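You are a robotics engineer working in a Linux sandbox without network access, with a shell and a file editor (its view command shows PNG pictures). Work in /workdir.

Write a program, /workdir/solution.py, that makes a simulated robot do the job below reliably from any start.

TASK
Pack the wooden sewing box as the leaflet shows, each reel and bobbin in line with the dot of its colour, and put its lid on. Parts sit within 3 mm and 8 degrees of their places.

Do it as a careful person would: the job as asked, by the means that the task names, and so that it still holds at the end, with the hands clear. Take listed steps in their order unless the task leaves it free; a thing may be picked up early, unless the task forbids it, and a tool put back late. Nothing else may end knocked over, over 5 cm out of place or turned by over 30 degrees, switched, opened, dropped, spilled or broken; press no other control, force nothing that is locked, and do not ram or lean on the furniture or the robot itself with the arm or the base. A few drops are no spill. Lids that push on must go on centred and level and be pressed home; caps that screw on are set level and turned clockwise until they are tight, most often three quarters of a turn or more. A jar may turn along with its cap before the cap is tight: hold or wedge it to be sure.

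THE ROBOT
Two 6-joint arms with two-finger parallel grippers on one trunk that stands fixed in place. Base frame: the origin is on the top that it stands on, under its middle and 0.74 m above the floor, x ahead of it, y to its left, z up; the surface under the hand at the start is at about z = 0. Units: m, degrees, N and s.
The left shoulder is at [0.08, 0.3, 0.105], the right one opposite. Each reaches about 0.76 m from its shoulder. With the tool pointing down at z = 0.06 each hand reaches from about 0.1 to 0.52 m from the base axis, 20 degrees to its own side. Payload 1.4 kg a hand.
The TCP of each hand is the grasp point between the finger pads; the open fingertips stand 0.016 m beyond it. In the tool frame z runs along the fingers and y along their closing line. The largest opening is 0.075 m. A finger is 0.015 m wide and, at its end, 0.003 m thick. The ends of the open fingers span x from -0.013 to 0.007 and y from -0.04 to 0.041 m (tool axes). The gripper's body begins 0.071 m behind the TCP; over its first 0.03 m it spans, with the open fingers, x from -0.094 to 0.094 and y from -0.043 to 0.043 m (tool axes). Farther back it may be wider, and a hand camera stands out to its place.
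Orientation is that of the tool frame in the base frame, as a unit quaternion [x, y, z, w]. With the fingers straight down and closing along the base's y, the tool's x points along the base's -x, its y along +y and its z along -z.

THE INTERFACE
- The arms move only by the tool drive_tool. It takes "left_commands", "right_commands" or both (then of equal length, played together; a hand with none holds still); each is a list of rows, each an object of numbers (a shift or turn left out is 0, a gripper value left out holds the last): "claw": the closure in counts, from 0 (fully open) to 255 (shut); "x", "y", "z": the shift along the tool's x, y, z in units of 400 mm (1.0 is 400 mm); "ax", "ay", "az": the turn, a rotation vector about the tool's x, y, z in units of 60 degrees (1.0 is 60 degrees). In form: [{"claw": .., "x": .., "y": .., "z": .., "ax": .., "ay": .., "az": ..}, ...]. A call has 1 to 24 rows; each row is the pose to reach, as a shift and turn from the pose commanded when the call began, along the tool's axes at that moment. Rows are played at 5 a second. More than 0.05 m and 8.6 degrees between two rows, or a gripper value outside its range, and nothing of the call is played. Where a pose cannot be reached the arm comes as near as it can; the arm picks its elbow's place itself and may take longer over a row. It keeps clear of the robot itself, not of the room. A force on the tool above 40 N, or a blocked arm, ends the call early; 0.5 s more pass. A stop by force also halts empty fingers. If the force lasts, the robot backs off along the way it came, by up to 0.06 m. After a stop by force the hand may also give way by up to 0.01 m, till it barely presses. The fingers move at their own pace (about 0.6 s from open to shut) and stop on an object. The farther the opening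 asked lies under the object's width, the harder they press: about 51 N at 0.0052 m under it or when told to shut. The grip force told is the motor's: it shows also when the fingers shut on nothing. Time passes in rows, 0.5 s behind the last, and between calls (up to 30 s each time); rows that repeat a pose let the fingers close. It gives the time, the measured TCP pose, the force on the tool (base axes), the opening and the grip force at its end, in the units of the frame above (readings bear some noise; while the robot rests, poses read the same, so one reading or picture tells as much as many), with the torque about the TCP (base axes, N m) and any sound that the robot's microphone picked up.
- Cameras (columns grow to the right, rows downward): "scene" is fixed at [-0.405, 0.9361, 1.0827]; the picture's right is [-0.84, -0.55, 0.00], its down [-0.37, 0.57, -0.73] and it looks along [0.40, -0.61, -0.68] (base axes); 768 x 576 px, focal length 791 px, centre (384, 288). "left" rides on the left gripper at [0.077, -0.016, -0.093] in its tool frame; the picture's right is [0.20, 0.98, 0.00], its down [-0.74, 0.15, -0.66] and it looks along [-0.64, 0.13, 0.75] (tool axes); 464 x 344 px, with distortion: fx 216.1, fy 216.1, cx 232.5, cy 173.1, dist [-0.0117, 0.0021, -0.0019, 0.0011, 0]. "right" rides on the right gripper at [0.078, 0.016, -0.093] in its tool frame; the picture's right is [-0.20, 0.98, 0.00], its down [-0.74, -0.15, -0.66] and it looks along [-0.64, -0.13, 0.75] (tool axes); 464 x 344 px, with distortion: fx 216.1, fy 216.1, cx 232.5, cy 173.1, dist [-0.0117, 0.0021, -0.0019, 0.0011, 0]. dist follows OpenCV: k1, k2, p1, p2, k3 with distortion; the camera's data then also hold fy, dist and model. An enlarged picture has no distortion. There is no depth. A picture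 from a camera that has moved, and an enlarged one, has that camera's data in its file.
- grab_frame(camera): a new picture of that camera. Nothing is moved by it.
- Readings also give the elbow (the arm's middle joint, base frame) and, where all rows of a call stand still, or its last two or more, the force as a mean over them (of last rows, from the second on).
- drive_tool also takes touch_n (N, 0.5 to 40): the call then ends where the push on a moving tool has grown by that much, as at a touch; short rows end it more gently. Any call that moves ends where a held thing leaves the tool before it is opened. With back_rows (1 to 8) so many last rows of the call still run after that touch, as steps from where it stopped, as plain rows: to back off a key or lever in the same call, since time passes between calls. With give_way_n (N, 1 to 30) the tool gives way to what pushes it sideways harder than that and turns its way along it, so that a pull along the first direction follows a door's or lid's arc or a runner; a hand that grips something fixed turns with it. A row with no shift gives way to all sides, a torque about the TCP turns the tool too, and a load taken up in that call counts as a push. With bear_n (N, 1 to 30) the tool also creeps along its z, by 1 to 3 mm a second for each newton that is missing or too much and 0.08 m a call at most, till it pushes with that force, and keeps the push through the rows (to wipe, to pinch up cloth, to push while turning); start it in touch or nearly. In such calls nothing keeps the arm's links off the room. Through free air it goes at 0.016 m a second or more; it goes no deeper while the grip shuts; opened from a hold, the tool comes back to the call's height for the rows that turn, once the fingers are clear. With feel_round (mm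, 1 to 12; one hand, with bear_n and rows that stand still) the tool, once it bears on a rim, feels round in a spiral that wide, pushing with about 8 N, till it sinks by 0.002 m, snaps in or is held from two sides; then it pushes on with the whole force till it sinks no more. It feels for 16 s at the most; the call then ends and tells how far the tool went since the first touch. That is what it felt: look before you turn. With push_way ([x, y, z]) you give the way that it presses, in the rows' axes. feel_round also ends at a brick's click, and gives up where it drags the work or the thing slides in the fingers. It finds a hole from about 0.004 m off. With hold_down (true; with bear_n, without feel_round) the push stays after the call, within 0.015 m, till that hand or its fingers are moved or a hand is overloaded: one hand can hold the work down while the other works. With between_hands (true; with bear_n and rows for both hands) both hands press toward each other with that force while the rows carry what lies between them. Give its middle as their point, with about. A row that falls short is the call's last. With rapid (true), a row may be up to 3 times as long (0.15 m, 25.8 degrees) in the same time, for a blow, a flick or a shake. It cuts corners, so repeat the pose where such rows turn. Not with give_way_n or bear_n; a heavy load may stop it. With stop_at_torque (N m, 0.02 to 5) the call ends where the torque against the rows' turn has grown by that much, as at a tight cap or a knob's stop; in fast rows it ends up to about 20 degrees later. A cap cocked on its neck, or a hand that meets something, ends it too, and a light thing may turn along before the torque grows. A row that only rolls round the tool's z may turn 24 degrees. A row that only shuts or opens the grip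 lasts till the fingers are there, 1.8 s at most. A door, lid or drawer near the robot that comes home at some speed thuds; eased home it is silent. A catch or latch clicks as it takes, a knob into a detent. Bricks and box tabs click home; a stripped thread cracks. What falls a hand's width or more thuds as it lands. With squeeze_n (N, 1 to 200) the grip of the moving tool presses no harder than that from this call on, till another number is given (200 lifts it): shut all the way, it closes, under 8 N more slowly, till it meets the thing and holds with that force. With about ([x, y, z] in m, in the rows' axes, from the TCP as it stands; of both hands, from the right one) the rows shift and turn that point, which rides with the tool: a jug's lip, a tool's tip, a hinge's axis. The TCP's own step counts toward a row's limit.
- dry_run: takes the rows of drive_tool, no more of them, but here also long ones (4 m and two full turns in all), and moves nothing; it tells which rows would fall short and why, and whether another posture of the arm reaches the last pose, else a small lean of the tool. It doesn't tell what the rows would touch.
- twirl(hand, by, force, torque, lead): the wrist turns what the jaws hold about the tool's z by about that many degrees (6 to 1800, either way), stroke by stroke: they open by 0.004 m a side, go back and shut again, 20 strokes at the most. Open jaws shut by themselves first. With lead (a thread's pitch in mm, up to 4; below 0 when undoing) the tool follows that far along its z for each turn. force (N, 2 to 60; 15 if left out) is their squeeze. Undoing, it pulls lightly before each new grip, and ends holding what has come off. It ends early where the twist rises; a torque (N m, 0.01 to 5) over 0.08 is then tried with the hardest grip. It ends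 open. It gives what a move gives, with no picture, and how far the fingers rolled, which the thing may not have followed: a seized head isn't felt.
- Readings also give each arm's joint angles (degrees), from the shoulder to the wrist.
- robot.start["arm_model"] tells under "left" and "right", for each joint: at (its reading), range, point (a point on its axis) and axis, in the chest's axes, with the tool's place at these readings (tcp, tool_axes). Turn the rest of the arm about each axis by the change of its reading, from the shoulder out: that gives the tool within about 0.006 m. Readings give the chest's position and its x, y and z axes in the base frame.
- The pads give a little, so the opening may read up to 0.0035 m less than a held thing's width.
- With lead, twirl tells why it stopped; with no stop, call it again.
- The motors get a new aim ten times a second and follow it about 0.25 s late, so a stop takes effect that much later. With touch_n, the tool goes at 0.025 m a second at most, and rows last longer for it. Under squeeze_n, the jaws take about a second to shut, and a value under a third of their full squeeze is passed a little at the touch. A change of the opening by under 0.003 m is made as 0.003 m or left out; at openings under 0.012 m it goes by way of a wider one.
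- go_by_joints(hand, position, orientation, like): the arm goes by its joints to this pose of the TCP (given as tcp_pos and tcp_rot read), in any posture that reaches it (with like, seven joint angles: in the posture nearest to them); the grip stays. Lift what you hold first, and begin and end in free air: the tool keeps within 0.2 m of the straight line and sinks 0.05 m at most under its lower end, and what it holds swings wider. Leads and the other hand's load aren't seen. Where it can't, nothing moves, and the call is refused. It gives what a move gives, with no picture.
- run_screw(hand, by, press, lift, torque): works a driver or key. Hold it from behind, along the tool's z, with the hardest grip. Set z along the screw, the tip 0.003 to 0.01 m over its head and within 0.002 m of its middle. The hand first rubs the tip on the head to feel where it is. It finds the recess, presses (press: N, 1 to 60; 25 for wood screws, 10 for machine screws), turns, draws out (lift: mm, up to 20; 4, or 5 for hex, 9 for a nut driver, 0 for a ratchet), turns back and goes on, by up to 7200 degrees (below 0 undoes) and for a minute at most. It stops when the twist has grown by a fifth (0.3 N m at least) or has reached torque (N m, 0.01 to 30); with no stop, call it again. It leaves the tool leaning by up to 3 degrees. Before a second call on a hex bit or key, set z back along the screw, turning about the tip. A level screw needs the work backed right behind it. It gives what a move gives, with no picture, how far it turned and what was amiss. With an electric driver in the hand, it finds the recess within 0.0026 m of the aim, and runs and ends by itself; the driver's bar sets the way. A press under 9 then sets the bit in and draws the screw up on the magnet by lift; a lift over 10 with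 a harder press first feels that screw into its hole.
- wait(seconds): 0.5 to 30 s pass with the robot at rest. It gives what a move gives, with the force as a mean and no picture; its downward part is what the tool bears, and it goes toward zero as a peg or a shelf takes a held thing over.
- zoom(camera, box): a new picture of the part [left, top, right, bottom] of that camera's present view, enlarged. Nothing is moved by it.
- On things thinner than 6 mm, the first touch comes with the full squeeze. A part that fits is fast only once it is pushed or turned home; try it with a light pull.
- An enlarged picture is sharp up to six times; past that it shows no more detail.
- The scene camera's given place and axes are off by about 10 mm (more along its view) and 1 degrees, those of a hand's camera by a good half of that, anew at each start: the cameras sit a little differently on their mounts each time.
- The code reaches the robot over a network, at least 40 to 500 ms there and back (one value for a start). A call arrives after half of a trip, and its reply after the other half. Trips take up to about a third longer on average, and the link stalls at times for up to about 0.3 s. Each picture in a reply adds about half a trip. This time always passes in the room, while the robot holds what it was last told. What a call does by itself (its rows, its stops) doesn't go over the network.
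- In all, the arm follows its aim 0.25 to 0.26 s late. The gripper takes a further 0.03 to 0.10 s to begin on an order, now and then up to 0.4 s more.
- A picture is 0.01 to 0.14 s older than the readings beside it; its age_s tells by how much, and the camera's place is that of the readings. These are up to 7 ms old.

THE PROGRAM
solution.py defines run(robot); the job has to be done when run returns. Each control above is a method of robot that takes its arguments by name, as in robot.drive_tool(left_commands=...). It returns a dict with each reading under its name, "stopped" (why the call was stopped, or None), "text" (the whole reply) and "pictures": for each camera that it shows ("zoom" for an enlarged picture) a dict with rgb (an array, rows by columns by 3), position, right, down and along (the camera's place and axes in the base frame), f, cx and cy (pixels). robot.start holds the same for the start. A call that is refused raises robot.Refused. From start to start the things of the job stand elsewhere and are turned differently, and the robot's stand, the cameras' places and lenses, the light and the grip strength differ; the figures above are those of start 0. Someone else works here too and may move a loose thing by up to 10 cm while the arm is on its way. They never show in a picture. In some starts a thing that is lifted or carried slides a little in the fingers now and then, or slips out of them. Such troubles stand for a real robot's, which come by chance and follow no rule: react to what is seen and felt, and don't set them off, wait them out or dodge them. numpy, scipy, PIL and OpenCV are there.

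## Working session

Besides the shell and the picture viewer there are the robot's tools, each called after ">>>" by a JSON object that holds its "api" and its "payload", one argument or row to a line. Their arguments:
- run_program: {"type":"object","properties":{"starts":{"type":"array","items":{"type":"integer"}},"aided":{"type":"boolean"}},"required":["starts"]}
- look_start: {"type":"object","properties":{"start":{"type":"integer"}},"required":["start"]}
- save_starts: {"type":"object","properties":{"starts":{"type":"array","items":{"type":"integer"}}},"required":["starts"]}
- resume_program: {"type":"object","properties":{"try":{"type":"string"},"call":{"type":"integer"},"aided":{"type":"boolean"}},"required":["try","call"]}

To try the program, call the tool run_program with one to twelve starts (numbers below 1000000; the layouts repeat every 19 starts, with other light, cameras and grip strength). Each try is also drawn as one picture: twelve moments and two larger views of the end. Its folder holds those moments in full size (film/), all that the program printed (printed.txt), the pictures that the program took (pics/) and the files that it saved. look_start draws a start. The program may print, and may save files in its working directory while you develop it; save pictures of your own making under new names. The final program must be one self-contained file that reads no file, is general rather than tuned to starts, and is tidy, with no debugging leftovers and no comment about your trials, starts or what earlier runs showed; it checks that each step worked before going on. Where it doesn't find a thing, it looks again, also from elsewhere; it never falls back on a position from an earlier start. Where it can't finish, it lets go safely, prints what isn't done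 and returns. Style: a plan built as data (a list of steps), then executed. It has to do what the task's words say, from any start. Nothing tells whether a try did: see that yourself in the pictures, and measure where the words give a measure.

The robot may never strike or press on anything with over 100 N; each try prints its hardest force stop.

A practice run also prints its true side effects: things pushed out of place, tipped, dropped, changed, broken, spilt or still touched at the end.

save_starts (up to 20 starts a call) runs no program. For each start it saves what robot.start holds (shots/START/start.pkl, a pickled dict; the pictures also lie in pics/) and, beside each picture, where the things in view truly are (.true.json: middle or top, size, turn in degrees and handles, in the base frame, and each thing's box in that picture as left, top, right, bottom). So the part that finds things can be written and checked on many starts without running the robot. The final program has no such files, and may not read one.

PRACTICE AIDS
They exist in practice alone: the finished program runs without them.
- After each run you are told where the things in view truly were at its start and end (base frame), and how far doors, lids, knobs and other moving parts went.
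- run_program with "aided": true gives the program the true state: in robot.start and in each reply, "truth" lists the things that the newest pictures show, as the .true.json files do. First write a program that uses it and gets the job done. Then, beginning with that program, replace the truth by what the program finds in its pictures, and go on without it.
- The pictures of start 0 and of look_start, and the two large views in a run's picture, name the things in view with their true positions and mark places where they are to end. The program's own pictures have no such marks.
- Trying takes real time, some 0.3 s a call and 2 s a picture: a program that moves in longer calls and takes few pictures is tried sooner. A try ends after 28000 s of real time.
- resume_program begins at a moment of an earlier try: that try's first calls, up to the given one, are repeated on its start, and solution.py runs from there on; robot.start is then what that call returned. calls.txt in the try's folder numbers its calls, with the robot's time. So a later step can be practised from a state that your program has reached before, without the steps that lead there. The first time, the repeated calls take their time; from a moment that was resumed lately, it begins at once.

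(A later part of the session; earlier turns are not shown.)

```bash
cd /workdir; cat mod/head.txt; cat mod/geometry.py mod/shapes.py
```

```text
"""Packs the sewing box as its leaflet shows, and puts the lid on.

The things are found by fitting their shapes to the pictures. Each part is gripped after a close look, carried to
its seat (over a stop on the table if it has to be stood up or handed over), lowered softly till it goes in, and
checked there. PLAN, at the end, lists the steps.
"""
import contextlib
import dataclasses
import functools
import itertools

import cv2
import numpy as np
from scipy.linalg import block_diag
from scipy.optimize import linear_sum_assignment
from scipy.spatial import ConvexHull
from scipy.spatial.transform import Rotation

# ---------------------------------------------------------------- geometry

MM, DEG = 0.001, np.pi / 180
X, Y, Z = range(3)


def turn(axis, angle):
    """Poses turned about one axis; like shift, inv and apply it takes whole arrays."""
    T, i, j = np.tile(np.eye(4), (*np.shape(angle), 1, 1)), (axis + 1) % 3, (axis + 2) % 3
    T[..., i, i] = T[..., j, j] = np.cos(angle)
    T[..., j, i], T[..., i, j] = np.sin(angle), -np.sin(angle)
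    return T


def shift(x=0.0, y=0.0, z=0.0):
    T = np.tile(np.eye(4), (*np.broadcast(x, y, z).shape, 1, 1))
    T[..., X, 3], T[..., Y, 3], T[..., Z, 3] = x, y, z
    return T


def pose(rotation, position):
    T = shift(*np.transpose(position))
    T[..., :3, :3] = rotation.as_matrix()
    return T


def inv(T):
    return np.linalg.inv(T)


def apply(T, points):
    points = np.asarray(points)
    return points @ np.swapaxes(T[..., :3, :3], -1, -2) + (T[..., None, :3, 3] if points.ndim > 1 else T[..., :3, 3])


def dot(a, b):
    return np.einsum('...i,...i', a, b)


def length(v):
    return np.sqrt(dot(v, v))


def unit(v):
    return v / (length(v)[..., None] + 1e-12)


def angle_between(a, b):
    return np.arccos(np.clip(dot(a, b), -1, 1))


def twist(d, pivot):
    """The motion that shifts by d[:3] and turns by the rotation vector d[3:] about pivot."""
    return pose(Rotation.from_rotvec(d[..., 3:]), d[..., :3] + pivot) @ shift(*np.negative(pivot))


def untwist(T, pivot):
    return np.concatenate([apply(T, pivot) - pivot, Rotation.from_matrix(T[..., :3, :3]).as_rotvec()], -1)


def spread(mm, degrees):
    """The covariance of a twist."""
    return np.diag(np.r_[np.broadcast_to(mm, 3) * MM, np.broadcast_to(degrees, 3) * DEG] ** 2)


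# ---------------------------------------------------------------- the arms' build

SIDE = {'left': 1, 'right': -1}
SHOULDER = {hand: np.array([0.06, 0.3 * side, 0.105]) for hand, side in SIDE.items()}
LOWEST, HIGHEST = np.array([[-148, -88, 2, -88, -88, -118], [148, 118, 175, 88, 88, 118]]) * DEG
UPPER_ARM, FOREARM, FOREARM_RISE, WRIST = 0.264, 0.245, 0.06, 0.074
FLANGE = shift(0.1663, 0, -0.044) @ turn(Y, 90 * DEG)
LINKS = ((np.eye(4), Z), (shift(0.02), Y), (shift(z=UPPER_ARM) @ turn(Y, -90 * DEG), Y),
         (shift(FOREARM, 0, FOREARM_RISE), Y), (shift(WRIST), Z), (np.eye(4), X))
# Balls that enclose an arm: link, x, y, z, radius (mm). Link 6 is the tool.
BALLS = np.array([(0, 0, 0, -70, 48), (0, 12, 0, -10, 55), *((1, 0, 0, z, 40) for z in range(50, 240, 30)), (1, 0, 0, 264, 62),
                  (2, 10, 0, 45, 64), (2, 55, 0, 55, 58), *((2, x, 0, 60, 38) for x in range(95, 220, 30)), (2, 245, 0, 60, 52),
                  (3, 35, 0, 40, 48), (3, 74, 0, 60, 46), (4, 10, 0, 0, 42), (5, 55, 0, 0, 42), (6, -44, 0, -80, 55),
                  *((6, x, y, -68, 32) for x in (-72, -38, -4) for y in (-45, 45)), (6, -10, 27, -20, 38), (6, -10, -27, -20, 38),
                  (6, 20, 0, -118, 28), (6, 52, 0, -110, 26), (6, 83, 0, -100, 34)])
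POLE = np.array([(-0.365 * (z - 0.1), 0, z, 0.024) for z in np.arange(0.16, 0.66, 0.02)])
FOOT = np.array([(0, 0, z, 0.05) for z in np.arange(0, 0.045, 0.01)])


def link_poses(hand, q):
    poses, T = [], shift(*SHOULDER[hand])
    for i, (offset, axis) in enumerate(LINKS):
        T = T @ offset @ turn(axis, q[..., i])
        poses.append(T)
    return np.stack([*poses, T @ FLANGE], -3)


def forward(hand, q):
    return link_poses(hand, q)[..., -1, :, :]


def arm_balls(hand, q):
    T = link_poses(hand, q)[..., BALLS[:, 0], :3, :]
    centres = (T[..., :3] @ (BALLS[:, 1:4, None] * MM))[..., 0] + T[..., 3]
    return np.concatenate([centres, np.broadcast_to(BALLS[:, 4:] * MM, (*centres.shape[:-1], 1))], -1)


def inverse(hand, T):
    """The joint angles for tool poses; out of reach, the elbow's angle lies beyond its range."""
    T = shift(*-SHOULDER[hand]) @ T @ inv(FLANGE)
    base = np.arctan2(T[..., Y, 3], T[..., X, 3])
    T = turn(Z, -base) @ T
    pitch = np.arctan2(-T[..., Z, X], T[..., X, X])
    out, up = T[..., X, 3] - 0.02 - WRIST * np.cos(pitch), T[..., Z, 3] + WRIST * np.sin(pitch)
    fore = np.hypot(FOREARM, FOREARM_RISE)
    cosine = (out ** 2 + up ** 2 - UPPER_ARM ** 2 - fore ** 2) / (2 * UPPER_ARM * fore)
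    bend = np.arccos(np.clip(cosine, -1, 1))
    shoulder = np.arctan2(out, up) - np.arctan2(fore * np.sin(bend), UPPER_ARM + fore * np.cos(bend))
    elbow = bend + np.arctan2(FOREARM_RISE, FOREARM)
    return np.stack([base, shoulder, np.where(cosine < 1, elbow, -1.0), pitch - shoulder - elbow + np.pi / 2,
                     np.arcsin(np.clip(T[..., Y, X], -1, 1)), np.arctan2(-T[..., Y, Z], T[..., Y, Y])], -1)


def joint_room(q):
    """How far the joints are from their stops, and the elbow from being stretched."""
    return np.minimum(np.minimum(q - LOWEST, HIGHEST - q).min(-1), (q[..., 2] - 28 * DEG) / 2)
from geometry import *

# ---------------------------------------------------------------- shapes

PAINT = dict(wall=(165, 110, 70), beech=(228, 195, 145), felt=(52, 70, 70), table=(195, 195, 195), board=(150, 110, 80),
             lid=(195, 135, 85), white=(235, 235, 235), black=(50, 50, 55), red=(200, 55, 55), blue=(65, 105, 205),
             yellow=(225, 190, 50), pink=(240, 155, 200), green=(65, 140, 85), purple=(125, 70, 190), brass=(215, 145, 30),
             gold=(235, 190, 80), chalk=(150, 190, 245), steel=(200, 190, 185), grip=(55, 55, 58), bore=(70, 55, 40),
             plate=(85, 85, 92), foot=(140, 140, 142), paper=(240, 240, 240), ink=(110, 65, 35))
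PAINTS, RGB = list(PAINT), np.array(list(PAINT.values()), float)
THREADS = ('white', 'black', 'red', 'blue', 'yellow')


class Shape:
    """A rigid thing made of blocks (x0, x1, y0, y1, z0, z1, paint), upright rounds (x, y, z0, z1, r0, r1, bore, paint)
    and wedges (four corners, the four corners that they are joined to, paint), all in mm."""

    def __init__(self, blocks=(), rounds=(), wedges=(), pitch=2.0):
        self.blocks = np.sort(np.array([b[:6] for b in blocks], float).reshape(-1, 3, 2)) * MM
        self.rounds = np.array([r[:7] for r in rounds], float).reshape(-1, 7) * MM
        self.paints = np.array([PAINTS.index(s[-1]) for s in (*blocks, *rounds, *wedges)])
        self.hulls, planes, lines, circles, flanks = [], [], [], [], []
        for b in self.blocks:
            corners = np.array(list(itertools.product(*b)))
            self.hulls.append(corners)
            lines += [(corners[i], corners[i | bit]) for i in range(8) for bit in (1, 2, 4) if not i & bit]
        for x, y, z0, z1, r0, r1, bore in self.rounds:
            a = np.arange(16) * np.pi / 8
            self.hulls.append(np.vstack([np.c_[x + r * np.cos(a), y + r * np.sin(a), z + 0 * a] for z, r in ((z0, r0), (z1, r1))]))
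            circles += [(x, y, round(z, 3 if z1 - z0 < 0.3 * MM else 6), r) for z, r in ((z0, r0), (z1, r1), (z0, bore), (z1, bore)) if r > 0]
            n = round((z1 - z0) / MM / pitch * 1.5)
            flanks += [(x, y, z0 + t * (z1 - z0), r0 + t * (r1 - r0), (r1 - r0) / (z1 - z0)) for t in (np.arange(n) + 0.5) / max(n, 1)]
        for a, b, _ in wedges:
            a, b = np.array(a) * MM, np.array(b) * MM
            self.hulls.append(np.vstack([a, b]))
            planes.append(np.resize(ConvexHull(self.hulls[-1]).equations, (12, 4)))
            lines += [*zip(a, b), *zip(a, np.roll(a, 1, 0))]
        points, ways = [], []
        for p, q in lines:
            n = int(np.clip(length(q - p) / MM / pitch + 0.4, 1, 60))
            points.append(p + (q - p) * (np.arange(n)[:, None] + 0.5) / n)
            ways.append(np.tile(unit(q - p), (n, 1)))
        for x, y, z, r in sorted(set(circles)):
            a = np.linspace(0, 2 * np.pi, max(10, round(2 * np.pi * r / MM / pitch)), endpoint=False)
            points.append(np.c_[x + r * np.cos(a), y + r * np.sin(a), z + 0 * a])
            ways.append(np.c_[-np.sin(a), np.cos(a), 0 * a])
        self.points, self.ways, self.flanks = np.vstack(points), np.vstack(ways), np.array(flanks).reshape(-1, 5)
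        self.wedges, self.middles = np.array(planes), np.array([hull.mean(0) for hull in self.hulls])
        self.reaches = np.array([length(hull - hull.mean(0)).max() for hull in self.hulls])
        self.lo, self.hi = self.points.min(0), self.points.max(0)
        self.centre = (self.lo + self.hi) / 2
        self.radius = length(np.vstack(self.hulls) - self.centre).max()
        self.corners = np.array(list(itertools.product(*zip(self.lo, self.hi))))

    def edges(self, eye):
        """Points on the creases and on the outline as seen from eye, and the edges' directions there."""
        x, y, z, r, slope = self.flanks.T
        half = np.arccos(np.clip((r + slope * (eye[Z] - z)) / (np.hypot(eye[X] - x, eye[Y] - y) + 1e-9), -1, 1))
        points, ways = [self.points], [self.ways]
        for a in np.arctan2(eye[Y] - y, eye[X] - x) + np.array([half, -half]):
            points.append(np.c_[x + r * np.cos(a), y + r * np.sin(a), z])
            ways.append(unit(np.c_[slope * np.cos(a), slope * np.sin(a), np.ones(len(a))]))
        return np.vstack(points), np.vstack(ways)

    def hit(self, eye, rays):
        """Wherever rays meet the shape, the farthest first: which ray, how far, the normal and the paint."""
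        o = eye - self.middles
        piece, ray = np.nonzero((o @ rays.T) ** 2 > (dot(o, o) - self.reaches ** 2)[:, None])
        rays, first, found = np.where(np.abs(rays) < 1e-9, 1e-9, rays), 0, [(ray[:0], np.zeros(0), np.zeros((0, 3)), ray[:0])]
        for pieces, faces in ((self.blocks, block_faces), (self.rounds, round_faces), (self.wedges, wedge_faces)):
            some = slice(*np.searchsorted(piece, (first, first + len(pieces))))
            if some.stop > some.start:
                for t, met, normal, inner in faces(pieces[piece[some] - first], eye, rays[ray[some]]):
                    k = np.flatnonzero(met & (t > 0))
                    found.append((ray[some][k], t[k], normal(k), np.where(inner, PAINTS.index('bore'), self.paints[piece[some][k]])))
            first += len(pieces)
        ray, t, normal, paint = map(np.concatenate, zip(*found))
        order = np.argsort(-t)
        return ray[order], t[order], normal[order], paint[order]


def block_faces(blocks, eye, rays):
    t0, t1 = ((blocks[..., k] - eye).T / rays.T for k in (0, 1))
    near, far = np.minimum(t0, t1), np.maximum(t0, t1)
    t = np.maximum(np.maximum(near[X], near[Y]), near[Z])
    yield t, (t < far[X]) & (t < far[Y]) & (t < far[Z]), lambda k: -np.sign(rays[k]) * (near[:, k] == t[k]).T, False


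def round_faces(rounds, eye, rays):
    x, y, z0, z1, r0, r1, bore = rounds.T
    (u, v, w), x, y, z, half = rays.T, eye[X] - x, eye[Y] - y, eye[Z] - (z0 + z1) / 2, (z1 - z0) / 2
    t = (np.copysign(half, z) - z) / w
    rho = np.hypot(x + t * u, y + t * v)
    yield t, (rho >= bore) & (rho < np.where(z > 0, r1, r0)), lambda k: np.sign(z[k, None]) * (0, 0, 1), False
    cone = (r1 - r0) / (z1 - z0)
    for r, slope, root in (((r0 + r1) / 2 + cone * z, cone, -1), (bore, 0 * cone, 1)):
        a, b = u * u + v * v - (slope * w) ** 2, u * x + v * y - r * slope * w
        square = b * b - a * (x * x + y * y - r * r)
        t = (root * np.sqrt(np.abs(square)) - b) / (a + 1e-18)
        px, py = x + t * u, y + t * v
        yield (t, (square > 0) & (np.abs(z + t * w) < half),
               lambda k: unit(np.stack([-root * px[k], -root * py[k], -slope[k] * np.hypot(px[k], py[k])], 1)), root > 0 and bore.max() < 7.6 * MM)


def wedge_faces(planes, eye, rays):
    slope = dot(planes[..., :3], rays[:, None]) + 1e-12
    t = -(planes[..., :3] @ eye + planes[..., 3]) / slope
    near = np.where(slope < 0, t, 0).max(1)
    yield near, near < np.where(slope < 0, np.inf, t).min(1), lambda k: np.zeros((len(k), 3)), False


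class Body:
    def __init__(self, shape, T):
        self.shape, self.T = shape, T

    @property
    def centre(self):
        return self.T[:3, :3] @ self.shape.centre + self.T[:3, 3]

    @property
    def corners(self):
        return apply(self.T, self.shape.corners)


def cast(eye, rays, bodies):
    """What each ray meets first: the distance, which body, its paint and the colour that it should show."""
    n = len(rays)
    depth, who, paint, light = np.full(n, 9.0), np.full(n, -1), np.full(n, PAINTS.index('foot')), np.ones(n)
    o, radii = eye - np.array([body.centre for body in bodies]), np.array([body.shape.radius for body in bodies])
    within = (o @ rays.T) ** 2 > (dot(o, o) - radii ** 2)[:, None]
    for i in np.flatnonzero(within.any(1)):
        j, T = np.flatnonzero(within[i]), bodies[i].T
        ray, t, normal, coat = bodies[i].shape.hit((eye - T[:3, 3]) @ T[:3, :3], rays[j] @ T[:3, :3])
        near = t < depth[j[ray]]
        j = j[ray[near]]
        depth[j], who[j], paint[j], light[j] = t[near], i, coat[near], 0.5 + 0.5 * np.maximum(normal[near] @ T[Z, :3], -0.3)
    return depth, who, paint, RGB[paint] * light[:, None]


def buried(points, bodies, slack=2 * MM):
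    """The share of some points that lie well inside other bodies."""
    inside = np.zeros(len(points), bool)
    for body in bodies:
        P, (x, y, z0, z1, r0, r1, _) = apply(inv(body.T), points)[:, None], body.shape.rounds.T
        inside |= ((P > body.shape.blocks[..., 0] + slack) & (P < body.shape.blocks[..., 1] - slack)).all(2).any(1)
        inside |= ((np.hypot(P[..., X] - x, P[..., Y] - y) < np.minimum(r0, r1) - slack) & (P[..., Z] > z0 + slack) & (P[..., Z] < z1 - slack)).any(1)
    return inside.mean()


def frame(x, y, z0, z1, inner, outer, paint):
    """Four walls round a rectangle; inner and outer are half sizes."""
    return [block for s in (-1, 1) for block in (
        (x - outer[0], x + outer[0], y + s * inner[1], y + s * outer[1], z0, z1, paint),
        (x + s * inner[0], x + s * outer[0], y - inner[1], y + inner[1], z0, z1, paint))]


def lathe(*rounds):
    return Shape(rounds=[(0, 0, *r) for r in rounds], pitch=1.2)


QUARTERS = list(itertools.product((-1, 1), repeat=2))
FLOOR, SHELF, RIM = 8.6, 32.1, 68
COLUMNS, DOT_ROW = [-108 + 37 * i for i in range(5)], -41


@functools.cache
def box_shape(dots=()):
    blocks = [*frame(0, 0, 0, RIM, (130.2, 87.1), (138, 95), 'wall'), (-130.2, 130.2, -87.1, 87.1, 1, FLOOR, 'felt'),
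              (-130.2, 56, -87.1, -36.2, FLOOR, SHELF, 'beech'), *frame(100, -62, FLOOR, 22, (20.7, 4.7), (23.9, 7.9), 'beech'),
              *((64 + 3.25 * s, 64 + 6.7 * s, 82.3 * t, 87.1 * t, FLOOR, 54.7, 'wall') for s, t in QUARTERS)]
    rounds = [(-34, -2, FLOOR, 14.25, 27.7, 27.7, 24.6, 'beech'), (100, 52, FLOOR, 16.2, 23.7, 23.7, 20.55, 'beech'),
              (100, -26, FLOOR, 24.2, 11.6, 11.6, 8.45, 'beech'), (100, 6, FLOOR, 26.6, 8.5, 8.5, 0, 'beech'),
              (100, 6, 26.6, 35.5, 5.7, 5.7, 0, 'beech'), (100, 6, 35.5, 38.6, 5.7, 2.8, 0, 'beech')]
    for x in COLUMNS:
        rounds += [(x, 50, FLOOR, 33, 3.3, 3.3, 0, 'beech'), (x, 50, 33, 34.7, 3.3, 1.9, 0, 'beech'),
                   (x, -56, SHELF, 40.3, 2.55, 2.55, 0, 'beech'), (x, -56, 40.3, 41.3, 2.55, 1.3, 0, 'beech')]
    return Shape(blocks, rounds + [(x, DOT_ROW, SHELF, SHELF + 0.2, 4.4, 4.4, 0, dot) for x, dot in zip(COLUMNS, dots)])


TRAY = [(-139.9, 139.9, -119.8, 119.8, 0, 6, 'board'), *((135.4 * s, 139.9 * s, -119.8, 119.8, 6, 9.6, 'board') for s in (-1, 1))]
LID_BOARD = Shape(TRAY)
BOARD = Shape([*TRAY, *frame(9.9, 93.1, 6, 19.7, (4.7, 20.8), (8, 23.9), 'beech'),
               *((122 + 3.2 * s, 122 + 9 * s, 54.2 * t, 65.8 * t, 6, 19.5, 'beech') for s, t in QUARTERS)],
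              [(9.9, 31.1, 6, 18, 11.9, 11.9, 8.8, 'beech'),
               *((x, y, 6, 11.5, 2.1, 2.1, 0, 'beech') for x, y in ((-110, 31), (-110, -31), (-110, -93), (-50, 31), (-50, -93)))])
LEAFLET = Shape([*((x, x + 27, -210, 210, -2, 0, 'paper') for x in range(0, 297, 27)), (14, 81, -186, -86, 0, 0.2, 'ink')], pitch=4)
TABLE = Body(Shape([(-55, 800, -900, 1200, -30, 0, 'table')], pitch=100), np.eye(4))
STAND = Body(Shape([(24.6, 94.8, 200.7 * s, 400 * s, 0, 2, 'plate') for s in (-1, 1)], [(0, 0, 0, 44, 50, 50, 0, 'foot')]), np.eye(4))
POSTS = Body(Shape(rounds=[(0, 0, 44, 68, 43, 43, 0, 'grip'), (0, 0, 68, 108, 34, 30, 0, 'grip'), (-10, 0, 108, 175, 26, 26, 0, 'grip'),
                           *((60, 300 * s, 2, 140, 42, 42, 0, 'grip') for s in (-1, 1))]), np.eye(4))

# A finger's sections along the tool's z: z, back, front, thickness (mm).
FINGER = np.array([(16, -5.2, 4.6, 1.1), (13.4, -8.5, 7.1, 2.1), (-6.7, -24.2, 7, 5.3), (-20, -31.6, 7.8, 8.8),
                   (-42, -45.1, 9, 17.3), (-53, -60, 10, 22.5), (-61, -88, 11, 27.5), (-72, -88, 11, 27.5)])
PALM = Shape([(-94, 8, -43, 43, -95, -70, 'grip')], pitch=20)


@functools.cache
def finger_shape(side, sections=len(FINGER)):
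    rings = [[(back, 0, z), (front, 0, z), (front, side * thick, z), (back + 0.3 * thick, 0.7 * side * thick, z)]
             for z, back, front, thick in FINGER[:sections]]
    return Shape(wedges=[(a, b, 'grip') for a, b in zip(rings, rings[1:])], pitch=1.0)


def fingers(tool, opening, sections=len(FINGER)):
    return [Body(finger_shape(side, sections), tool @ shift(y=side * opening / 2)) for side in (-1, 1)]


def reel_shape(thread):
    return lathe((0, 1, 14.4, 15, 3.9, 'beech'), (1, 3, 15, 15, 3.9, 'beech'), (3, 41, 14.25, 14.25, 3.9, thread), (41, 43, 15, 15, 3.9, 'beech'),
                 (43, 44, 15, 14.4, 3.9, 'beech'), (44, 44.1, 12.5, 12.5, 4.5, thread), (-0.1, 0, 12.5, 12.5, 4.5, thread))


def bobbin_shape(thread):
    return lathe((0, 0.8, 10.27, 10.27, 3.1, thread), (0.8, 10.8, 9.5, 9.5, 3.1, thread), (10.8, 11.6, 10.27, 10.27, 3.1, thread))


DOME = [(23.5 + 18 * np.sin(a), 19.3 * np.cos(a)) for a in np.linspace(0, 88, 9) * DEG]
CUSHION = lathe((0, 1, 19.2, 20, 0, 'beech'), (1, 23.5, 20, 20, 0, 'beech'),
                *((z0, z1, r0, r1, 0, 'green') for (z0, r0), (z1, r1) in zip(DOME, DOME[1:])))
TAPE = lathe((0, 2, 22, 24, 0, 'pink'), (2, 16, 24, 24, 0, 'pink'), (16, 18, 24, 22, 0, 'pink'), (18, 18.1, 7, 7, 0, 'white'))
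TUBE = lathe((0, 1, 7, 7.9, 0, 'purple'), (1, 24, 7.9, 7.9, 0, 'purple'), (24, 28, 7.9, 7.9, 0, 'steel'), (28, 51, 7.9, 7.9, 0, 'purple'),
             (51, 52, 7.9, 7, 0, 'purple'))
THIMBLE = lathe((0, 2, 9.1, 9.1, 7.5, 'brass'), (2, 4, 9.1, 8.5, 7.3, 'brass'), (4, 18, 8.5, 7.6, 6.5, 'brass'), (18, 21.1, 7.6, 6, 0, 'brass'),
                (21.1, 22, 6, 0.1, 0, 'gold'))
CHALK = Shape([(-19.6, 19.6, -3.9, 3.9, 0, 39.8, 'chalk')], pitch=1.0)
DIVIDER = Shape([(-86.4, 86.4, -2.4, 2.4, 0, 50, 'beech')], pitch=1.5)
LID = Shape([(-129, 129, -86, 86, 0, 6, 'beech'), (-138, 138, -95, 95, 6, 12, 'lid'), (-30, 30, -8, 8, 12, 36, 'beech')])
```

```bash
cd /workdir; cat mod/vision.py mod/belief.py mod/dev.py
```

```text
from shapes import *

# ---------------------------------------------------------------- pictures

# What a paint may look like in any light: ramps of hue (degrees), saturation and brightness (1 is a well lit table).
ANY = (-1, -1, 9, 9)
LOOKS = dict(red=((340, 350, 369, 377), (0.12, 0.3, 9, 9), ANY), pink=((275, 300, 348, 358), (0.06, 0.16, 0.52, 0.62), (0.2, 0.3, 9, 9)),
             yellow=((37, 42, 64, 75), (0.3, 0.55, 9, 9), ANY), brass=((24, 31, 50, 58), (0.56, 0.72, 9, 9), (0.1, 0.2, 9, 9)),
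             gold=((30, 37, 58, 66), (0.25, 0.5, 9, 9), ANY), blue=((210, 219, 235, 247), (0.13, 0.4, 9, 9), (0.08, 0.15, 9, 9)),
             chalk=((185, 203, 224, 234), (0.1, 0.2, 0.42, 0.55), (0.3, 0.4, 9, 9)), green=((100, 120, 150, 163), (0.15, 0.33, 9, 9), ANY),
             purple=((245, 257, 290, 305), (0.2, 0.38, 9, 9), ANY), beech=((20, 28, 44, 54), (0.12, 0.25, 0.62, 0.74), (0.15, 0.3, 9, 9)),
             black=(None, (-1, -1, 0.2, 0.4), (-1, -1, 0.36, 0.52)), white=(None, (-1, -1, 0.16, 0.28), (0.25, 0.4, 9, 9)),
             bore=(None, ANY, (-1, -1, 0.48, 0.72)), lid=((8, 17, 42, 50), (0.12, 0.25, 9, 9), ANY))

ALIKE = dict(white=('table', 'paper', 'foot'), black=('grip', 'felt', 'plate'))


def ramp(x, limits):
    a, b, c, d = limits
    return np.clip(np.minimum((x - a) / (b - a + 1e-6), (d - x) / (d - c + 1e-6)), 0, 1)


def camera_pose(picture):
    return pose(Rotation.from_matrix(np.c_[picture['right'], picture['down'], picture['along']]), picture['position'])


def white_balance(rgb):
    """Channel gains that make the light, nearly grey parts of a picture grey."""
    pixels, gain = rgb[::4, ::4].reshape(-1, 3).astype(float), np.ones(3)
    pixels = pixels[(pixels.max(1) < 250) & (pixels.min(1) > 90)]
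    for limit in (0.25, 0.12, 0.08):
        grey = pixels[np.ptp(pixels * gain, axis=1) < limit * (pixels * gain).max(1)]
        if len(grey) > 50:
            gain = np.median(grey, 0).mean() / np.median(grey, 0)
    return gain


def sample(image, uv):
    flat = np.asarray(uv, np.float32).reshape(-1, 2)
    grid = np.vstack([flat, np.zeros((256 - len(flat) % 256, 2), np.float32)]).reshape(-1, 256, 2)
    out = cv2.remap(image, grid, None, cv2.INTER_LINEAR, borderMode=cv2.BORDER_REPLICATE)
    return out.reshape(-1, *image.shape[2:])[:len(flat)].reshape(*np.shape(uv)[:-1], *image.shape[2:])


class View:
    """A pinhole picture; T is the camera's pose (x right, y down, z along)."""

    def __init__(self, name, picture, gain):
        self.name = name
        rgb, self.f, self.c = picture['rgb'], picture['f'], np.array([picture['cx'], picture['cy']]) - 0.5
        if 'dist' in picture:
            rgb = cv2.undistort(rgb, np.array([[self.f, 0, self.c[0]], [0, picture['fy'], self.c[1]], [0, 0, 1]]), np.array(picture['dist']))
        self.rgb = cv2.GaussianBlur(np.minimum(rgb * gain, 255 * gain.min()).astype(np.float32), (0, 0), 0.6)
        self.T, self.size = camera_pose(picture), np.array(rgb.shape[1::-1])
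        self.hidden, self.maps = np.zeros(rgb.shape[:2], np.uint8), {}

    @property
    def eye(self):
        return self.T[:3, 3]

    def hsv(self):
        bright = max(np.percentile(self.rgb[::6, ::6].max(2), 90), 150)
        return cv2.split(cv2.cvtColor(self.rgb / np.float32(bright), cv2.COLOR_RGB2HSV))

    def likeness(self, paint):
        """How much each pixel looks like a paint, from 0 to 1."""
        if paint not in self.maps:
            (hue, saturation, value), (hues, saturations, values) = self.hsv, LOOKS[paint]
            self.maps[paint] = ramp(saturation, saturations) * ramp(value, values)
            if hues:
                self.maps[paint] *= ramp(np.where(hue < hues[0], hue + 360, hue), hues)
        return self.maps[paint]

    def project(self, points):
        Q = (points - self.eye) @ self.T[:3, :3]
        return Q[..., :2] / np.maximum(Q[..., 2:], MM) * self.f + self.c

    def rays(self, uv):
        return unit(np.concatenate([(uv - self.c) / self.f, np.ones((*uv.shape[:-1], 1))], -1)) @ self.T[:3, :3].T

    def pixels_per_metre(self, point):
        return self.f / max((point - self.eye) @ self.T[:3, Z], 0.02)

    def shows(self, uv, rim=3):
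        u = np.clip(np.round(uv), 0, self.size - 1).astype(int)
        return ((uv > rim) & (uv < self.size - 1 - rim)).all(-1) & (self.hidden[u[..., 1], u[..., 0]] == 0)

    def hide(self, balls):
        for ball in balls[(balls[:, :3] - self.eye) @ self.T[:3, Z] > balls[:, 3]]:
            centre = np.clip(self.project(ball[:3]), -2e4, 2e4).astype(int).tolist()
            cv2.circle(self.hidden, centre, int(ball[3] * self.pixels_per_metre(ball[:3])), 1, -1)

    def covered(self, bodies, grow):
        """The pixels that some bodies cover, grown by so many pixels."""
        mask, k = np.zeros_like(self.hidden), np.ones((2 * int(abs(grow)) + 1,) * 2)
        for hull in (apply(body.T, hull) for body in bodies for hull in body.shape.hulls):
            cv2.fillConvexPoly(mask, cv2.convexHull(np.clip(self.project(hull), -2e4, 2e4).astype(np.int32)), 1)
        return (cv2.dilate if grow > 0 else cv2.erode)(mask, k) > 0

    def rectified(self, image, area, height, step):
        """An image as seen from above, for things at one height; rows run along x, columns along y."""
        x, y = np.meshgrid(np.arange(*area[0], step), np.arange(*area[1], step), indexing='ij')
        points = np.dstack([x, y, np.full(x.shape, height)])
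        uv = self.project(points)
        return sample(image, uv), self.shows(uv), points


class Edges:
    """The edges of some bodies that a view should show, with the step in colour across them."""

    def __init__(self, view, bodies, others, most=1400):
        points, ways = zip(*(body.shape.edges(apply(inv(body.T), view.eye)) for body in bodies))
        P = np.vstack([apply(body.T, p) for body, p in zip(bodies, points)])
        ways = np.vstack([w @ body.T[:3, :3].T for body, w in zip(bodies, ways)])
        uv, far = view.project(P), length(P - view.eye)
        ways = view.project(P + 1e-4 * ways) - uv
        index = np.flatnonzero(view.shows(uv) & (length(ways) * far > 2e-5 * view.f))
        if len(index) > most:
            index = index[np.linspace(0, len(index) - 1, most).astype(int)]
        normal, far = unit(ways[index]) @ [[0, 1], [-1, 0]], far[index]
        probes = uv[index] + np.array([-1.5, -0.15, 0.15, 1.5])[:, None, None] * normal
        depth, who, paint, colour = (a.reshape(4, -1, *a.shape[1:]) for a in cast(view.eye, view.rays(probes).reshape(-1, 3), [*bodies, *others]))
        change = length(np.diff(colour, axis=0))
        good = (change[1] > 30) & (change[0] + change[2] < 0.3 * change[1]) & (np.abs(depth[1:3].min(0) - far) < 1.5 * MM + 3 * far / view.f)
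        self.index, self.P, self.normal, self.step = index[good], P[index[good]], normal[good], (colour[3] - colour[0])[good]
        self.crease = (paint[0] == paint[3])[good]

    def response(self, view, P, reach):
        """How well each place along each edge's normal, half a pixel apart, shows the expected step; shadows may turn a crease round."""
        uv = view.project(P)[:, None] + np.arange(-2 * reach - 2, 2 * reach + 3)[:, None] / 2 * self.normal[:, None]
        along = (self.normal @ [[0, 1], [-1, 0]])[:, None]
        profile = sum(sample(view.rgb, uv + k * along) for k in (-1, 0, 1)) / 3
        change = profile[:, 4:] - profile[:, :-4]
        size, agree = length(change), dot(change, unit(self.step)[:, None])
        agree = np.maximum(agree, -0.9 * agree * self.crease[:, None])
        return np.maximum(agree ** 2 / (size + 1e-6), 0.45 * size) * view.shows(uv[:, 2:-2], 1)

    def offsets(self, view, P, reach):
        """The offset along each normal of the best edge nearby, and a weight for it."""
        R = self.response(view, P, reach + 1)
        s, each = np.arange(R.shape[1]) / 2 - reach - 1, np.arange(len(R))
        peak = np.pad((R[:, 1:-1] >= R[:, :-2]) & (R[:, 1:-1] > R[:, 2:]), ((0, 0), (1, 1)))
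        k = np.clip((peak * R * np.exp(-0.5 * (s / reach) ** 2)).argmax(1), 1, len(s) - 2)
        a, b, c = (R[each, k + i] for i in (-1, 0, 1))
        return s[k] + np.clip(0.25 * (a - c) / (a - 2 * b + c - 1e-6), -0.25, 0.25), peak[each, k] * np.clip((b - 5) / 35, 0, 1)

    def jacobian(self, view, P, pivot):
        """Pixels along each normal for a shift and a turn about pivot."""
        Q = (P - view.eye) @ view.T[:3, :3]
        g = np.c_[self.normal, -(self.normal * Q[:, :2]).sum(1) / Q[:, Z]] * (view.f / Q[:, 2:]) @ view.T[:3, :3].T
        return np.c_[g, np.cross(P - pivot, g)]


def best_twist(score, cov, steps, first, later):
    """A random search for the twist with the best score(twists, stage) under a Gaussian prior; steps are the covariances of its stages."""
    rng, prior, best = np.random.default_rng(0), inv(cov + 1e-14 * np.eye(6)), np.zeros((1, 6))
    for stage, step in enumerate([1.2 * cov, *steps]):
        n = later if stage else first
        tried = np.vstack([best, best[rng.integers(len(best), size=n)] + rng.standard_normal((n, 6)) @ np.linalg.cholesky(step + 1e-14 * np.eye(6)).T])
        merit = score(tried, stage) - 0.005 * dot(tried @ prior, tried)
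        best = tried[np.argsort(-merit)[:max(3, int(later / 10 * 0.02 ** (stage / len(steps))))]]
    return best[0]


class Fit:
    """Moves bodies, all as one, onto their edges in a view, under a Gaussian prior cov on a twist about pivot.
    info and pull are what the picture tells of that twist; score is the share of the edges that it shows."""

    def __init__(self, view, bodies, others, pivot, cov):
        d, prior = np.zeros(6), np.linalg.inv(cov + 1e-14 * np.eye(6))
        self.motion, self.cov, self.score, self.count, edges, rest = np.eye(4), cov, 0.0, 0, None, None
        for reaches in ((), (3, 2), (2, 1.5)):
            M = twist(d, pivot)
            if not reaches or length(view.project(apply(M, rest)) - view.project(edges.P)).max() > 2.5:
                edges = Edges(view, [Body(b.shape, M @ b.T) for b in bodies], others)
                rest = apply(inv(M), edges.P)
            if len(rest) < 12:
                return
            if not reaches:
                d = self.search(view, edges, pivot, cov)
            for reach in reaches:
                P = apply(twist(d, pivot), rest)
                miss, weight = edges.offsets(view, P, int(np.ceil(reach)))
                J, step = edges.jacobian(view, P, pivot + d[:3]), np.zeros(6)
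                for _ in range(4):
                    w = weight / (1 + ((miss - J @ step) / (0.3 * reach)) ** 2) ** 2 / 0.6 ** 2
                    self.info = J.T @ (J * w[:, None])
                    step = np.linalg.solve(self.info + prior, J.T @ (w * miss) - prior @ d)
                d = untwist(twist(step, pivot + d[:3]) @ twist(d, pivot), pivot)
        self.motion, self.cov, self.pull = twist(d, pivot), np.linalg.inv(self.info + prior), (self.info + prior) @ d
        self.score, self.count = float(np.mean((weight > 0.1) & (np.abs(miss - J @ step) < 1))), len(miss)

    @staticmethod
    def search(view, edges, pivot, cov):
        pick = np.unique(np.linspace(0, len(edges.P) - 1, 350).astype(int))
        J = edges.jacobian(view, edges.P, pivot)[pick]
        wide = np.sqrt(np.percentile(dot(J @ cov, J), 90))
        reach = int(np.clip(3 * wide, 4, 70))
        R = edges.response(view, edges.P, reach)[pick]
        R = R * (R >= cv2.dilate(R, np.ones((1, 3))))
        R = (R ** 2 / (R ** 2 + (10 + 0.05 * length(edges.step[pick])[:, None]) ** 2)).astype(np.float32)
        blurs = np.geomspace(np.clip(wide / 2.5, 1, 8), 0.8, int(np.clip(3 + wide, 4, 10)))

        def score(twists, stage):
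            table = np.max([np.exp(-0.5 * r * r) * cv2.dilate(R, np.ones((1, 2 * int(2 * (r + 0.25) * blurs[stage]) + 1))) for r in np.arange(0, 2.4, 0.4)], 0)
            table = np.pad(table, ((0, 0), (1, 1)))
            k = np.clip(twists.astype(np.float32) @ (2 * J.T).astype(np.float32) + (2 * reach + 1.5), 0, 4 * reach + 2).astype(np.int32)
            return table.ravel()[k + np.arange(len(J)) * table.shape[1]].mean(1)

        steps = [inv(3 * inv(cov + 1e-14 * np.eye(6)) + J.T @ J / len(J) / (0.7 * blur) ** 2) for blur in blurs[1:]]
        return best_twist(score, cov, steps, int(np.clip(300 * wide, 400, 4000)), int(np.clip(100 * wide, 150, 700)))


class Patch:
    """Points on a body, with the paints that they should show, and points round it that should not show its colour.
    seen is the share of the body that nothing hides."""

    def __init__(self, view, body, others, colour):
        n, reach = 27, 1.3 * body.shape.radius * view.pixels_per_metre(body.centre)
        uv = view.project(body.centre) + np.dstack(np.meshgrid(*[np.linspace(-reach, reach, n)] * 2)).reshape(-1, 2)
        rays, far = view.rays(uv), length(body.centre - view.eye)
        depth, who, paint, _ = cast(view.eye, rays, [body])
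        behind, _, backdrop, _ = cast(view.eye, rays, others)
        on, shown = who == 0, view.shows(uv, 1)
        near = cv2.dilate(on.reshape(n, n).astype(np.uint8), cv2.getStructuringElement(cv2.MORPH_ELLIPSE, (5, 5))).ravel() > 0
        inside = on & shown & (depth < behind + 4 * MM)
        alike = np.isin(backdrop, [PAINTS.index(p) for p in (colour, *ALIKE.get(colour, ()))])
        around = near & ~on & shown & (behind > far - body.shape.radius) & ~alike
        self.view, self.body, self.seen = view, body, inside.sum() / max(on.sum(), 1)
        points, telling = view.eye + rays * np.where(on, depth, far)[:, None], np.where(alike & (paint == PAINTS.index(colour)), 0.03, 1.0)
        groups = [(PAINTS[p], inside & (paint == p)) for p in np.unique(paint[inside]) if PAINTS[p] in LOOKS]
        weights = np.array([np.sqrt(telling[group].sum()) * (1.6 if name == 'bore' else 1) for name, group in groups])
        self.groups = [(name, points[group], w / max(weights.sum(), 6)) for (name, group), w in zip(groups, weights)]
        if around.any():
            self.groups.append((colour, points[around], -0.8 * around.sum() / (near & ~on).sum()))

    def score(self, twists, stage=None):
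        M, total = twist(twists, self.body.centre), np.zeros(len(twists))
        for paint, P, weight in self.groups:
            total += weight * sample(self.view.likeness(paint), self.view.project(apply(M, P[::1 + len(P) // 60]))).mean(1)
        return total

    def search(self, cov, stages=4):
        d = best_twist(self.score, cov, [cov * 0.16 * 0.38 ** k for k in range(stages - 1)], 60 * stages, 25 * stages)
        return twist(d, self.body.centre) @ self.body.T, self.score(d[None])[0]


class Sighting:
    """Where a view shows a body near a guessed pose: by its edges and, if they are in doubt, by its colours first."""

    def __init__(self, view, body, others, colour, cov):
        self.quality, T = -1.0, body.T
        for attempt in range(3):
            start = Body(body.shape, Patch(view, body, others, colour).search(cov)[0] if attempt == 1 else T)
            fit = Fit(view, [start], others, start.centre, cov * (1, 0.5, 0.25)[attempt])
            found = Body(body.shape, fit.motion @ start.T)
            patch = Patch(view, found, others, colour)
            match = patch.score(np.zeros((1, 6)))[0]
            quality = (match + fit.score) / 2 * min(1, 0.4 + 1.2 * patch.seen)
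            if attempt == 0 or fit.score + 0.3 * match > self.score + 0.3 * self.match + 0.02:
                self.T = T = found.T
                self.cov, self.score, self.match, self.seen, self.quality = fit.cov, fit.score, match, patch.seen, quality
            if self.score > 0.8:
                break


def blobs(view, colour, radius, height, area, known, wooden, most):
    """Places where a patch of a colour, about so wide and so high, is not explained by the known bodies.
    Off the wooden bodies, white only tells by its shadows and its bore."""
    image = view.likeness(colour).copy()
    if colour == 'white':
        fine, value = max(0.8, 0.8 * MM * view.pixels_per_metre(np.r_[np.mean(area, 1), 0])), np.log(view.hsv[2] + 0.1)
        detail = np.abs(cv2.GaussianBlur(value, (0, 0), fine) - cv2.GaussianBlur(value, (0, 0), 2.5 * fine))
        image = np.where(view.covered(wooden, -2), image, np.clip(detail / 0.04 - 0.2, 0, 1) * ~view.covered([*wooden, *known], 3 * fine))
    image[view.covered(known, 1)] = 0
    step = 1.5 * MM
    image, shown, points = view.rectified(image, area, height, step)
    image = cv2.GaussianBlur(image * shown, (0, 0), 0.6 * radius / step) - cv2.GaussianBlur(image * shown, (0, 0), 1.6 * radius / step)
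    peaks = (image > 0.08) & shown & (image >= cv2.dilate(image, np.ones((int(1.5 * radius / step) * 2 + 1,) * 2)))
    return points[peaks][np.argsort(-image[peaks])[:most]]


def rectangles(view, half, height, area, most):
    """The likeliest poses of a wooden rectangle with these half sides that lies level at this height."""
    step = 2.5 * MM
    blur = max(0.5, 0.4 * step * view.pixels_per_metre(np.r_[np.mean(area, 1), 0]))
    image, shown, points = view.rectified(cv2.GaussianBlur(np.dstack([view.rgb, view.likeness('lid')]), (0, 0), blur), area, height, step)
    wood = cv2.dilate(image[..., 3], np.ones((3, 3))) * cv2.erode(shown.astype(np.uint8), np.ones((3, 3)))
    gradient = np.stack([cv2.Sobel(np.log(image[..., :3] + 20), -1, *order) / 8 for order in ((0, 1), (1, 0))], -1)
    gradient = np.take_along_axis(gradient, length(gradient).argmax(2)[..., None, None], 2)[:, :, 0]
    gradient = (gradient * (wood / (length(gradient) + 0.04))[..., None]).astype(np.float32)
    n, middle, found = int(np.hypot(*shown.shape)), np.array(shown.shape) / 2, []
    a, b = np.round(np.array(half) / step).astype(int)
    for yaw in np.arange(0, 180, 2.5) * DEG:
        R = turn(Z, yaw)[:2, :2]
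        back = np.c_[R, middle - R @ (n / 2, n / 2)]
        along, across = np.moveaxis(np.abs(cv2.warpAffine(gradient, back[::-1][:, [1, 0, 2]], (n, n), flags=cv2.WARP_INVERSE_MAP | cv2.INTER_LINEAR)
                                           @ R.astype(np.float32)), 2, 0)
        ends, sides = cv2.blur(np.maximum(along - 2 * across, 0), (2 * b + 1, 2)), cv2.blur(np.maximum(across - 2 * along, 0), (2, 2 * a + 1))
        total = sum(np.roll(np.sqrt(np.abs(line) + 0.02), k * s, axis) for line, k, axis in ((ends, a, 0), (sides, b, 1)) for s in (-1, 1))
        for _ in range(3):
            i, j = np.unravel_index(total.argmax(), total.shape)
            found.append((total[i, j], points[0, 0, :2] + back @ (i - 0.5, j - 0.5, 1) * step, yaw))
            total[max(i - 6, 0):i + 7, max(j - 6, 0):j + 7] = 0
    kept = []
    for _, place, yaw in sorted(found, key=lambda f: -f[0]):
        if all(length(place - p) > 0.015 or abs(np.sin(yaw - w)) > 0.12 for p, w in kept):
            kept.append((place, yaw))
    return [shift(*place) @ turn(Z, yaw) for place, yaw in kept[:most]]
from vision import *

# ---------------------------------------------------------------- where the cameras and hands truly are


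def read_pose(reply, hand):
    return pose(Rotation.from_quat(reply[hand + '_tcp_rot']), reply[hand + '_tcp_pos'])


class Belief:
    """A Kalman filter over what the readings leave open: the cameras' mounts, the arms' bases, their joints' zeros and
    play, and the places of the box and the board, which serve as landmarks. Joint angles are always those of the motors."""

    PLAY, MEMORY = 0.25 * DEG, 25 * DEG

    def __init__(self, start):
        priors = {'scene': spread(13, 1.1), 'box': spread(0, 0), 'board': spread(0, 0), 'load': spread(0, 0)}
        self.origin, self.q, self.shunned = {'scene': camera_pose(start['pictures']['scene'])}, {}, {hand: [] for hand in SIDE}
        for hand in SIDE:
            self.origin[hand] = inv(read_pose(start, hand)) @ camera_pose(start['pictures'][hand])
            self.q[hand] = inverse(hand, read_pose(start, hand))
            priors |= {hand: spread((5, 5, 8), 0.6), (hand, 'base'): spread(3, 0.15), (hand, 'zeros'): np.eye(6) * (1.7 * DEG) ** 2,
                       (hand, 'play'): np.eye(6) * self.PLAY ** 2}
        self.slot = {name: slice(6 * i, 6 * i + 6) for i, name in enumerate(priors)}
        self.x, self.P = np.zeros(6 * len(priors)), block_diag(*priors.values())

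    def state(self, name, x=None):
        return (self.x if x is None else x)[..., self.slot[name]]

    def place(self, name, x=None):
        """The pose of a landmark or of the scene camera, or that of a hand's camera on its tool."""
        return self.origin[name] @ twist(self.state(name, x), np.zeros(3))

    def base(self, hand, x=None):
        return twist(self.state((hand, 'base'), x), SHOULDER[hand])

    def offsets(self, hand, x=None):
        return self.state((hand, 'zeros'), x) + self.state((hand, 'play'), x)

    def tool(self, hand, q=None, x=None):
        return self.base(hand, x) @ forward(hand, (self.q[hand] if q is None else q) + self.offsets(hand, x))

    def joints(self, hand, T):
        return inverse(hand, inv(self.base(hand)) @ T) - self.offsets(hand)

    def balls(self, hand, q=None):
        return arm_balls(hand, (self.q[hand] if q is None else q) + self.offsets(hand))

    def camera(self, name, x=None):
        return self.tool(name, x=x) @ self.place(name, x) if name in SIDE else self.place(name, x)

    def loosen(self, name, cov, keep=1.0):
        s = self.slot[name]
        self.x[s] *= keep
        self.P[s] *= keep
        self.P[:, s] *= keep
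        self.P[s, s] += cov

    def moved(self, hand, q, shaken=0.0):
        way = length(q - self.q[hand])
        keep = np.exp(-way / self.MEMORY - 0.12 * (way > 0.05 * DEG) - shaken)
        self.loosen((hand, 'play'), np.eye(6) * (1 - keep ** 2) * self.PLAY ** 2, keep)
        self.q[hand] = q

    def put(self, name, T, cov):
        self.origin[name] = T
        self.loosen(name, cov, 0.0)

    def doubt(self, view, place, pivot):
        """How a thing at place(x) would seem to move in a view for a change of the state, and the covariance of that."""
        tried = self.x + 1e-5 * np.eye(len(self.x))
        H = untwist(self.camera(view.name) @ inv(self.camera(view.name, tried)) @ place(tried) @ inv(place(self.x)), pivot).T / 1e-5
        return H, H @ self.P @ H.T

    def learn(self, view, place, bodies, others, least=0.45, noise=spread(0.15, 0.06)):
        """Fits bodies that ride on place(x) in a view and, if enough of their edges show, takes that in."""
        view.T, pivot = self.camera(view.name), np.mean([body.centre for body in bodies], 0)
        H, S = self.doubt(view, place, pivot)
        S = S + noise
        fit = Fit(view, bodies, others, pivot, S)
        if fit.score >= least and fit.count >= 40:
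            K = self.P @ H.T @ inv(np.eye(6) + fit.info @ S)
            self.x = self.x + K @ fit.pull
            self.P -= K @ fit.info @ H @ self.P
            self.P = (self.P + self.P.T) / 2
            view.T = self.camera(view.name)
        return fit
from shapes import *
import time,pickle,copy,os
np.set_printoptions(precision=1,suppress=True,linewidth=200)
T0=time.time();RESUME=None
def clock(): return round(time.time()-T0)
def dev(*a,**k):
    with open('dev.txt','a') as f: print(*a,file=f,**k)
def keep(w,name):
    d=dict(x=w.belief.__dict__,arms={h:{k:v for k,v in a.__dict__.items() if k not in('robot','belief')} for h,a in w.arms.items()},
           parts={n:(p.T,p.packed,p.lost,p.tries) for n,p in w.parts.items()},held=w.held and w.held.name,leaflet=w.leaflet.T,
           lens={k:(v.f,v.c) for k,v in w.lens.items()},
           **{k:getattr(w,k) for k in ('gain','wall','dots','surveyed','holder','width','perch')})
    pickle.dump(d,open(f'{name}.pkl','wb'))
def restore(w,path):
    d=pickle.load(open(path,'rb'));w.belief.__dict__.update(d['x'])
    for h,a in d['arms'].items(): w.arms[h].__dict__.update(a)
    for n,v in d['parts'].items(): p=w.parts[n];p.T,p.packed,p.lost,p.tries=v;p.tries=0
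    for k in ('gain','wall','dots','surveyed','holder','width','perch'): setattr(w,k,d[k])
    for k,(f,c) in d['lens'].items(): w.lens[k].f,w.lens[k].c=f,c
    w.held=d['held'] and w.parts[d['held']];w.landmarks=dict(box=box_shape(w.threads()),board=BOARD);w.leaflet=Body(LEAFLET,d['leaflet'])
def resume(job,left):
    if RESUME:
        run,n=RESUME
        if 'scene' in job.robot.start['pictures']: pass
        restore(job,f'/workdir/runs/{run}/state{n}.pkl');job.robot.n=n
        return left[3:]
    return [s for s in left if not s.parts or not ONLY or any(k in p for k in ONLY for p in s.parts)]
ONLY=()
class Counted:
    """numbers the calls like calls.txt"""
    def __init__(s,r,n=0):
        s.r,s.n,s.start,s.Refused,s.t,s.truth=r,n,r.start,r.Refused,0,None
        if RESUME: s.start=pickle.load(open(f'/workdir/runs/{RESUME[0]}/start.pkl','rb'))
        pickle.dump(dict(s.start),open('start.pkl','wb'))
    def __getattr__(s,k):
        def f(**a):
            s.n+=1;o=getattr(s.r,k)(**a);s.t=o.get('time',s.t)
            if k in('zoom','grab_frame'):
                s.truth=o.get('truth')
                for t in s.truth or ():
                    if 'sewing box' in t['name'] and 'lid' not in t['name']: s.box=t
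            return o
        return f
def true_off(w,view,part,T):
    """true minus believed centre, relative to the box"""
    b=w.robot.__dict__.get('box');ts=[t for t in view.truth or () if part.name.split()[-1] in t['name']]
    if not b or not ts: return ''
    B=w.belief.place('box');Bt=shift(*b['centre'][:2])@turn(Z,np.arctan2(B[1,0],B[0,0]) if abs((np.arctan2(B[1,0],B[0,0])/DEG-b['yaw']+90)%180-90)<1.2 else b['yaw']*DEG)
    c=apply(Bt@inv(B)@T,part.kind.shape.centre);t=min(ts,key=lambda t:length(c-t['centre']))
    return f"TRUE {(t['centre']-c)/MM} t{t['tilt']}"
def dump(w,view,part,T,tag):
    v={k:x for k,x in view.__dict__.items() if k not in('hsv','maps')};v['rgb']=cv2.imencode('.png',np.clip(np.round(view.rgb),0,255).astype(np.uint8))[1];v['hidden']=cv2.imencode('.png',view.hidden)[1]
    w.things();st=dict(parts={n:p.T for n,p in w.parts.items() if p.T is not None},box=w.belief.place('box'),board=w.belief.place('board'),leaflet=w.leaflet.T,threads=w.threads())
    pickle.dump((v,part.name,T,st),open(f'd{w.robot.n:04d}_{tag}_{part.name.replace(" ","_")}.pkl','wb'))
```

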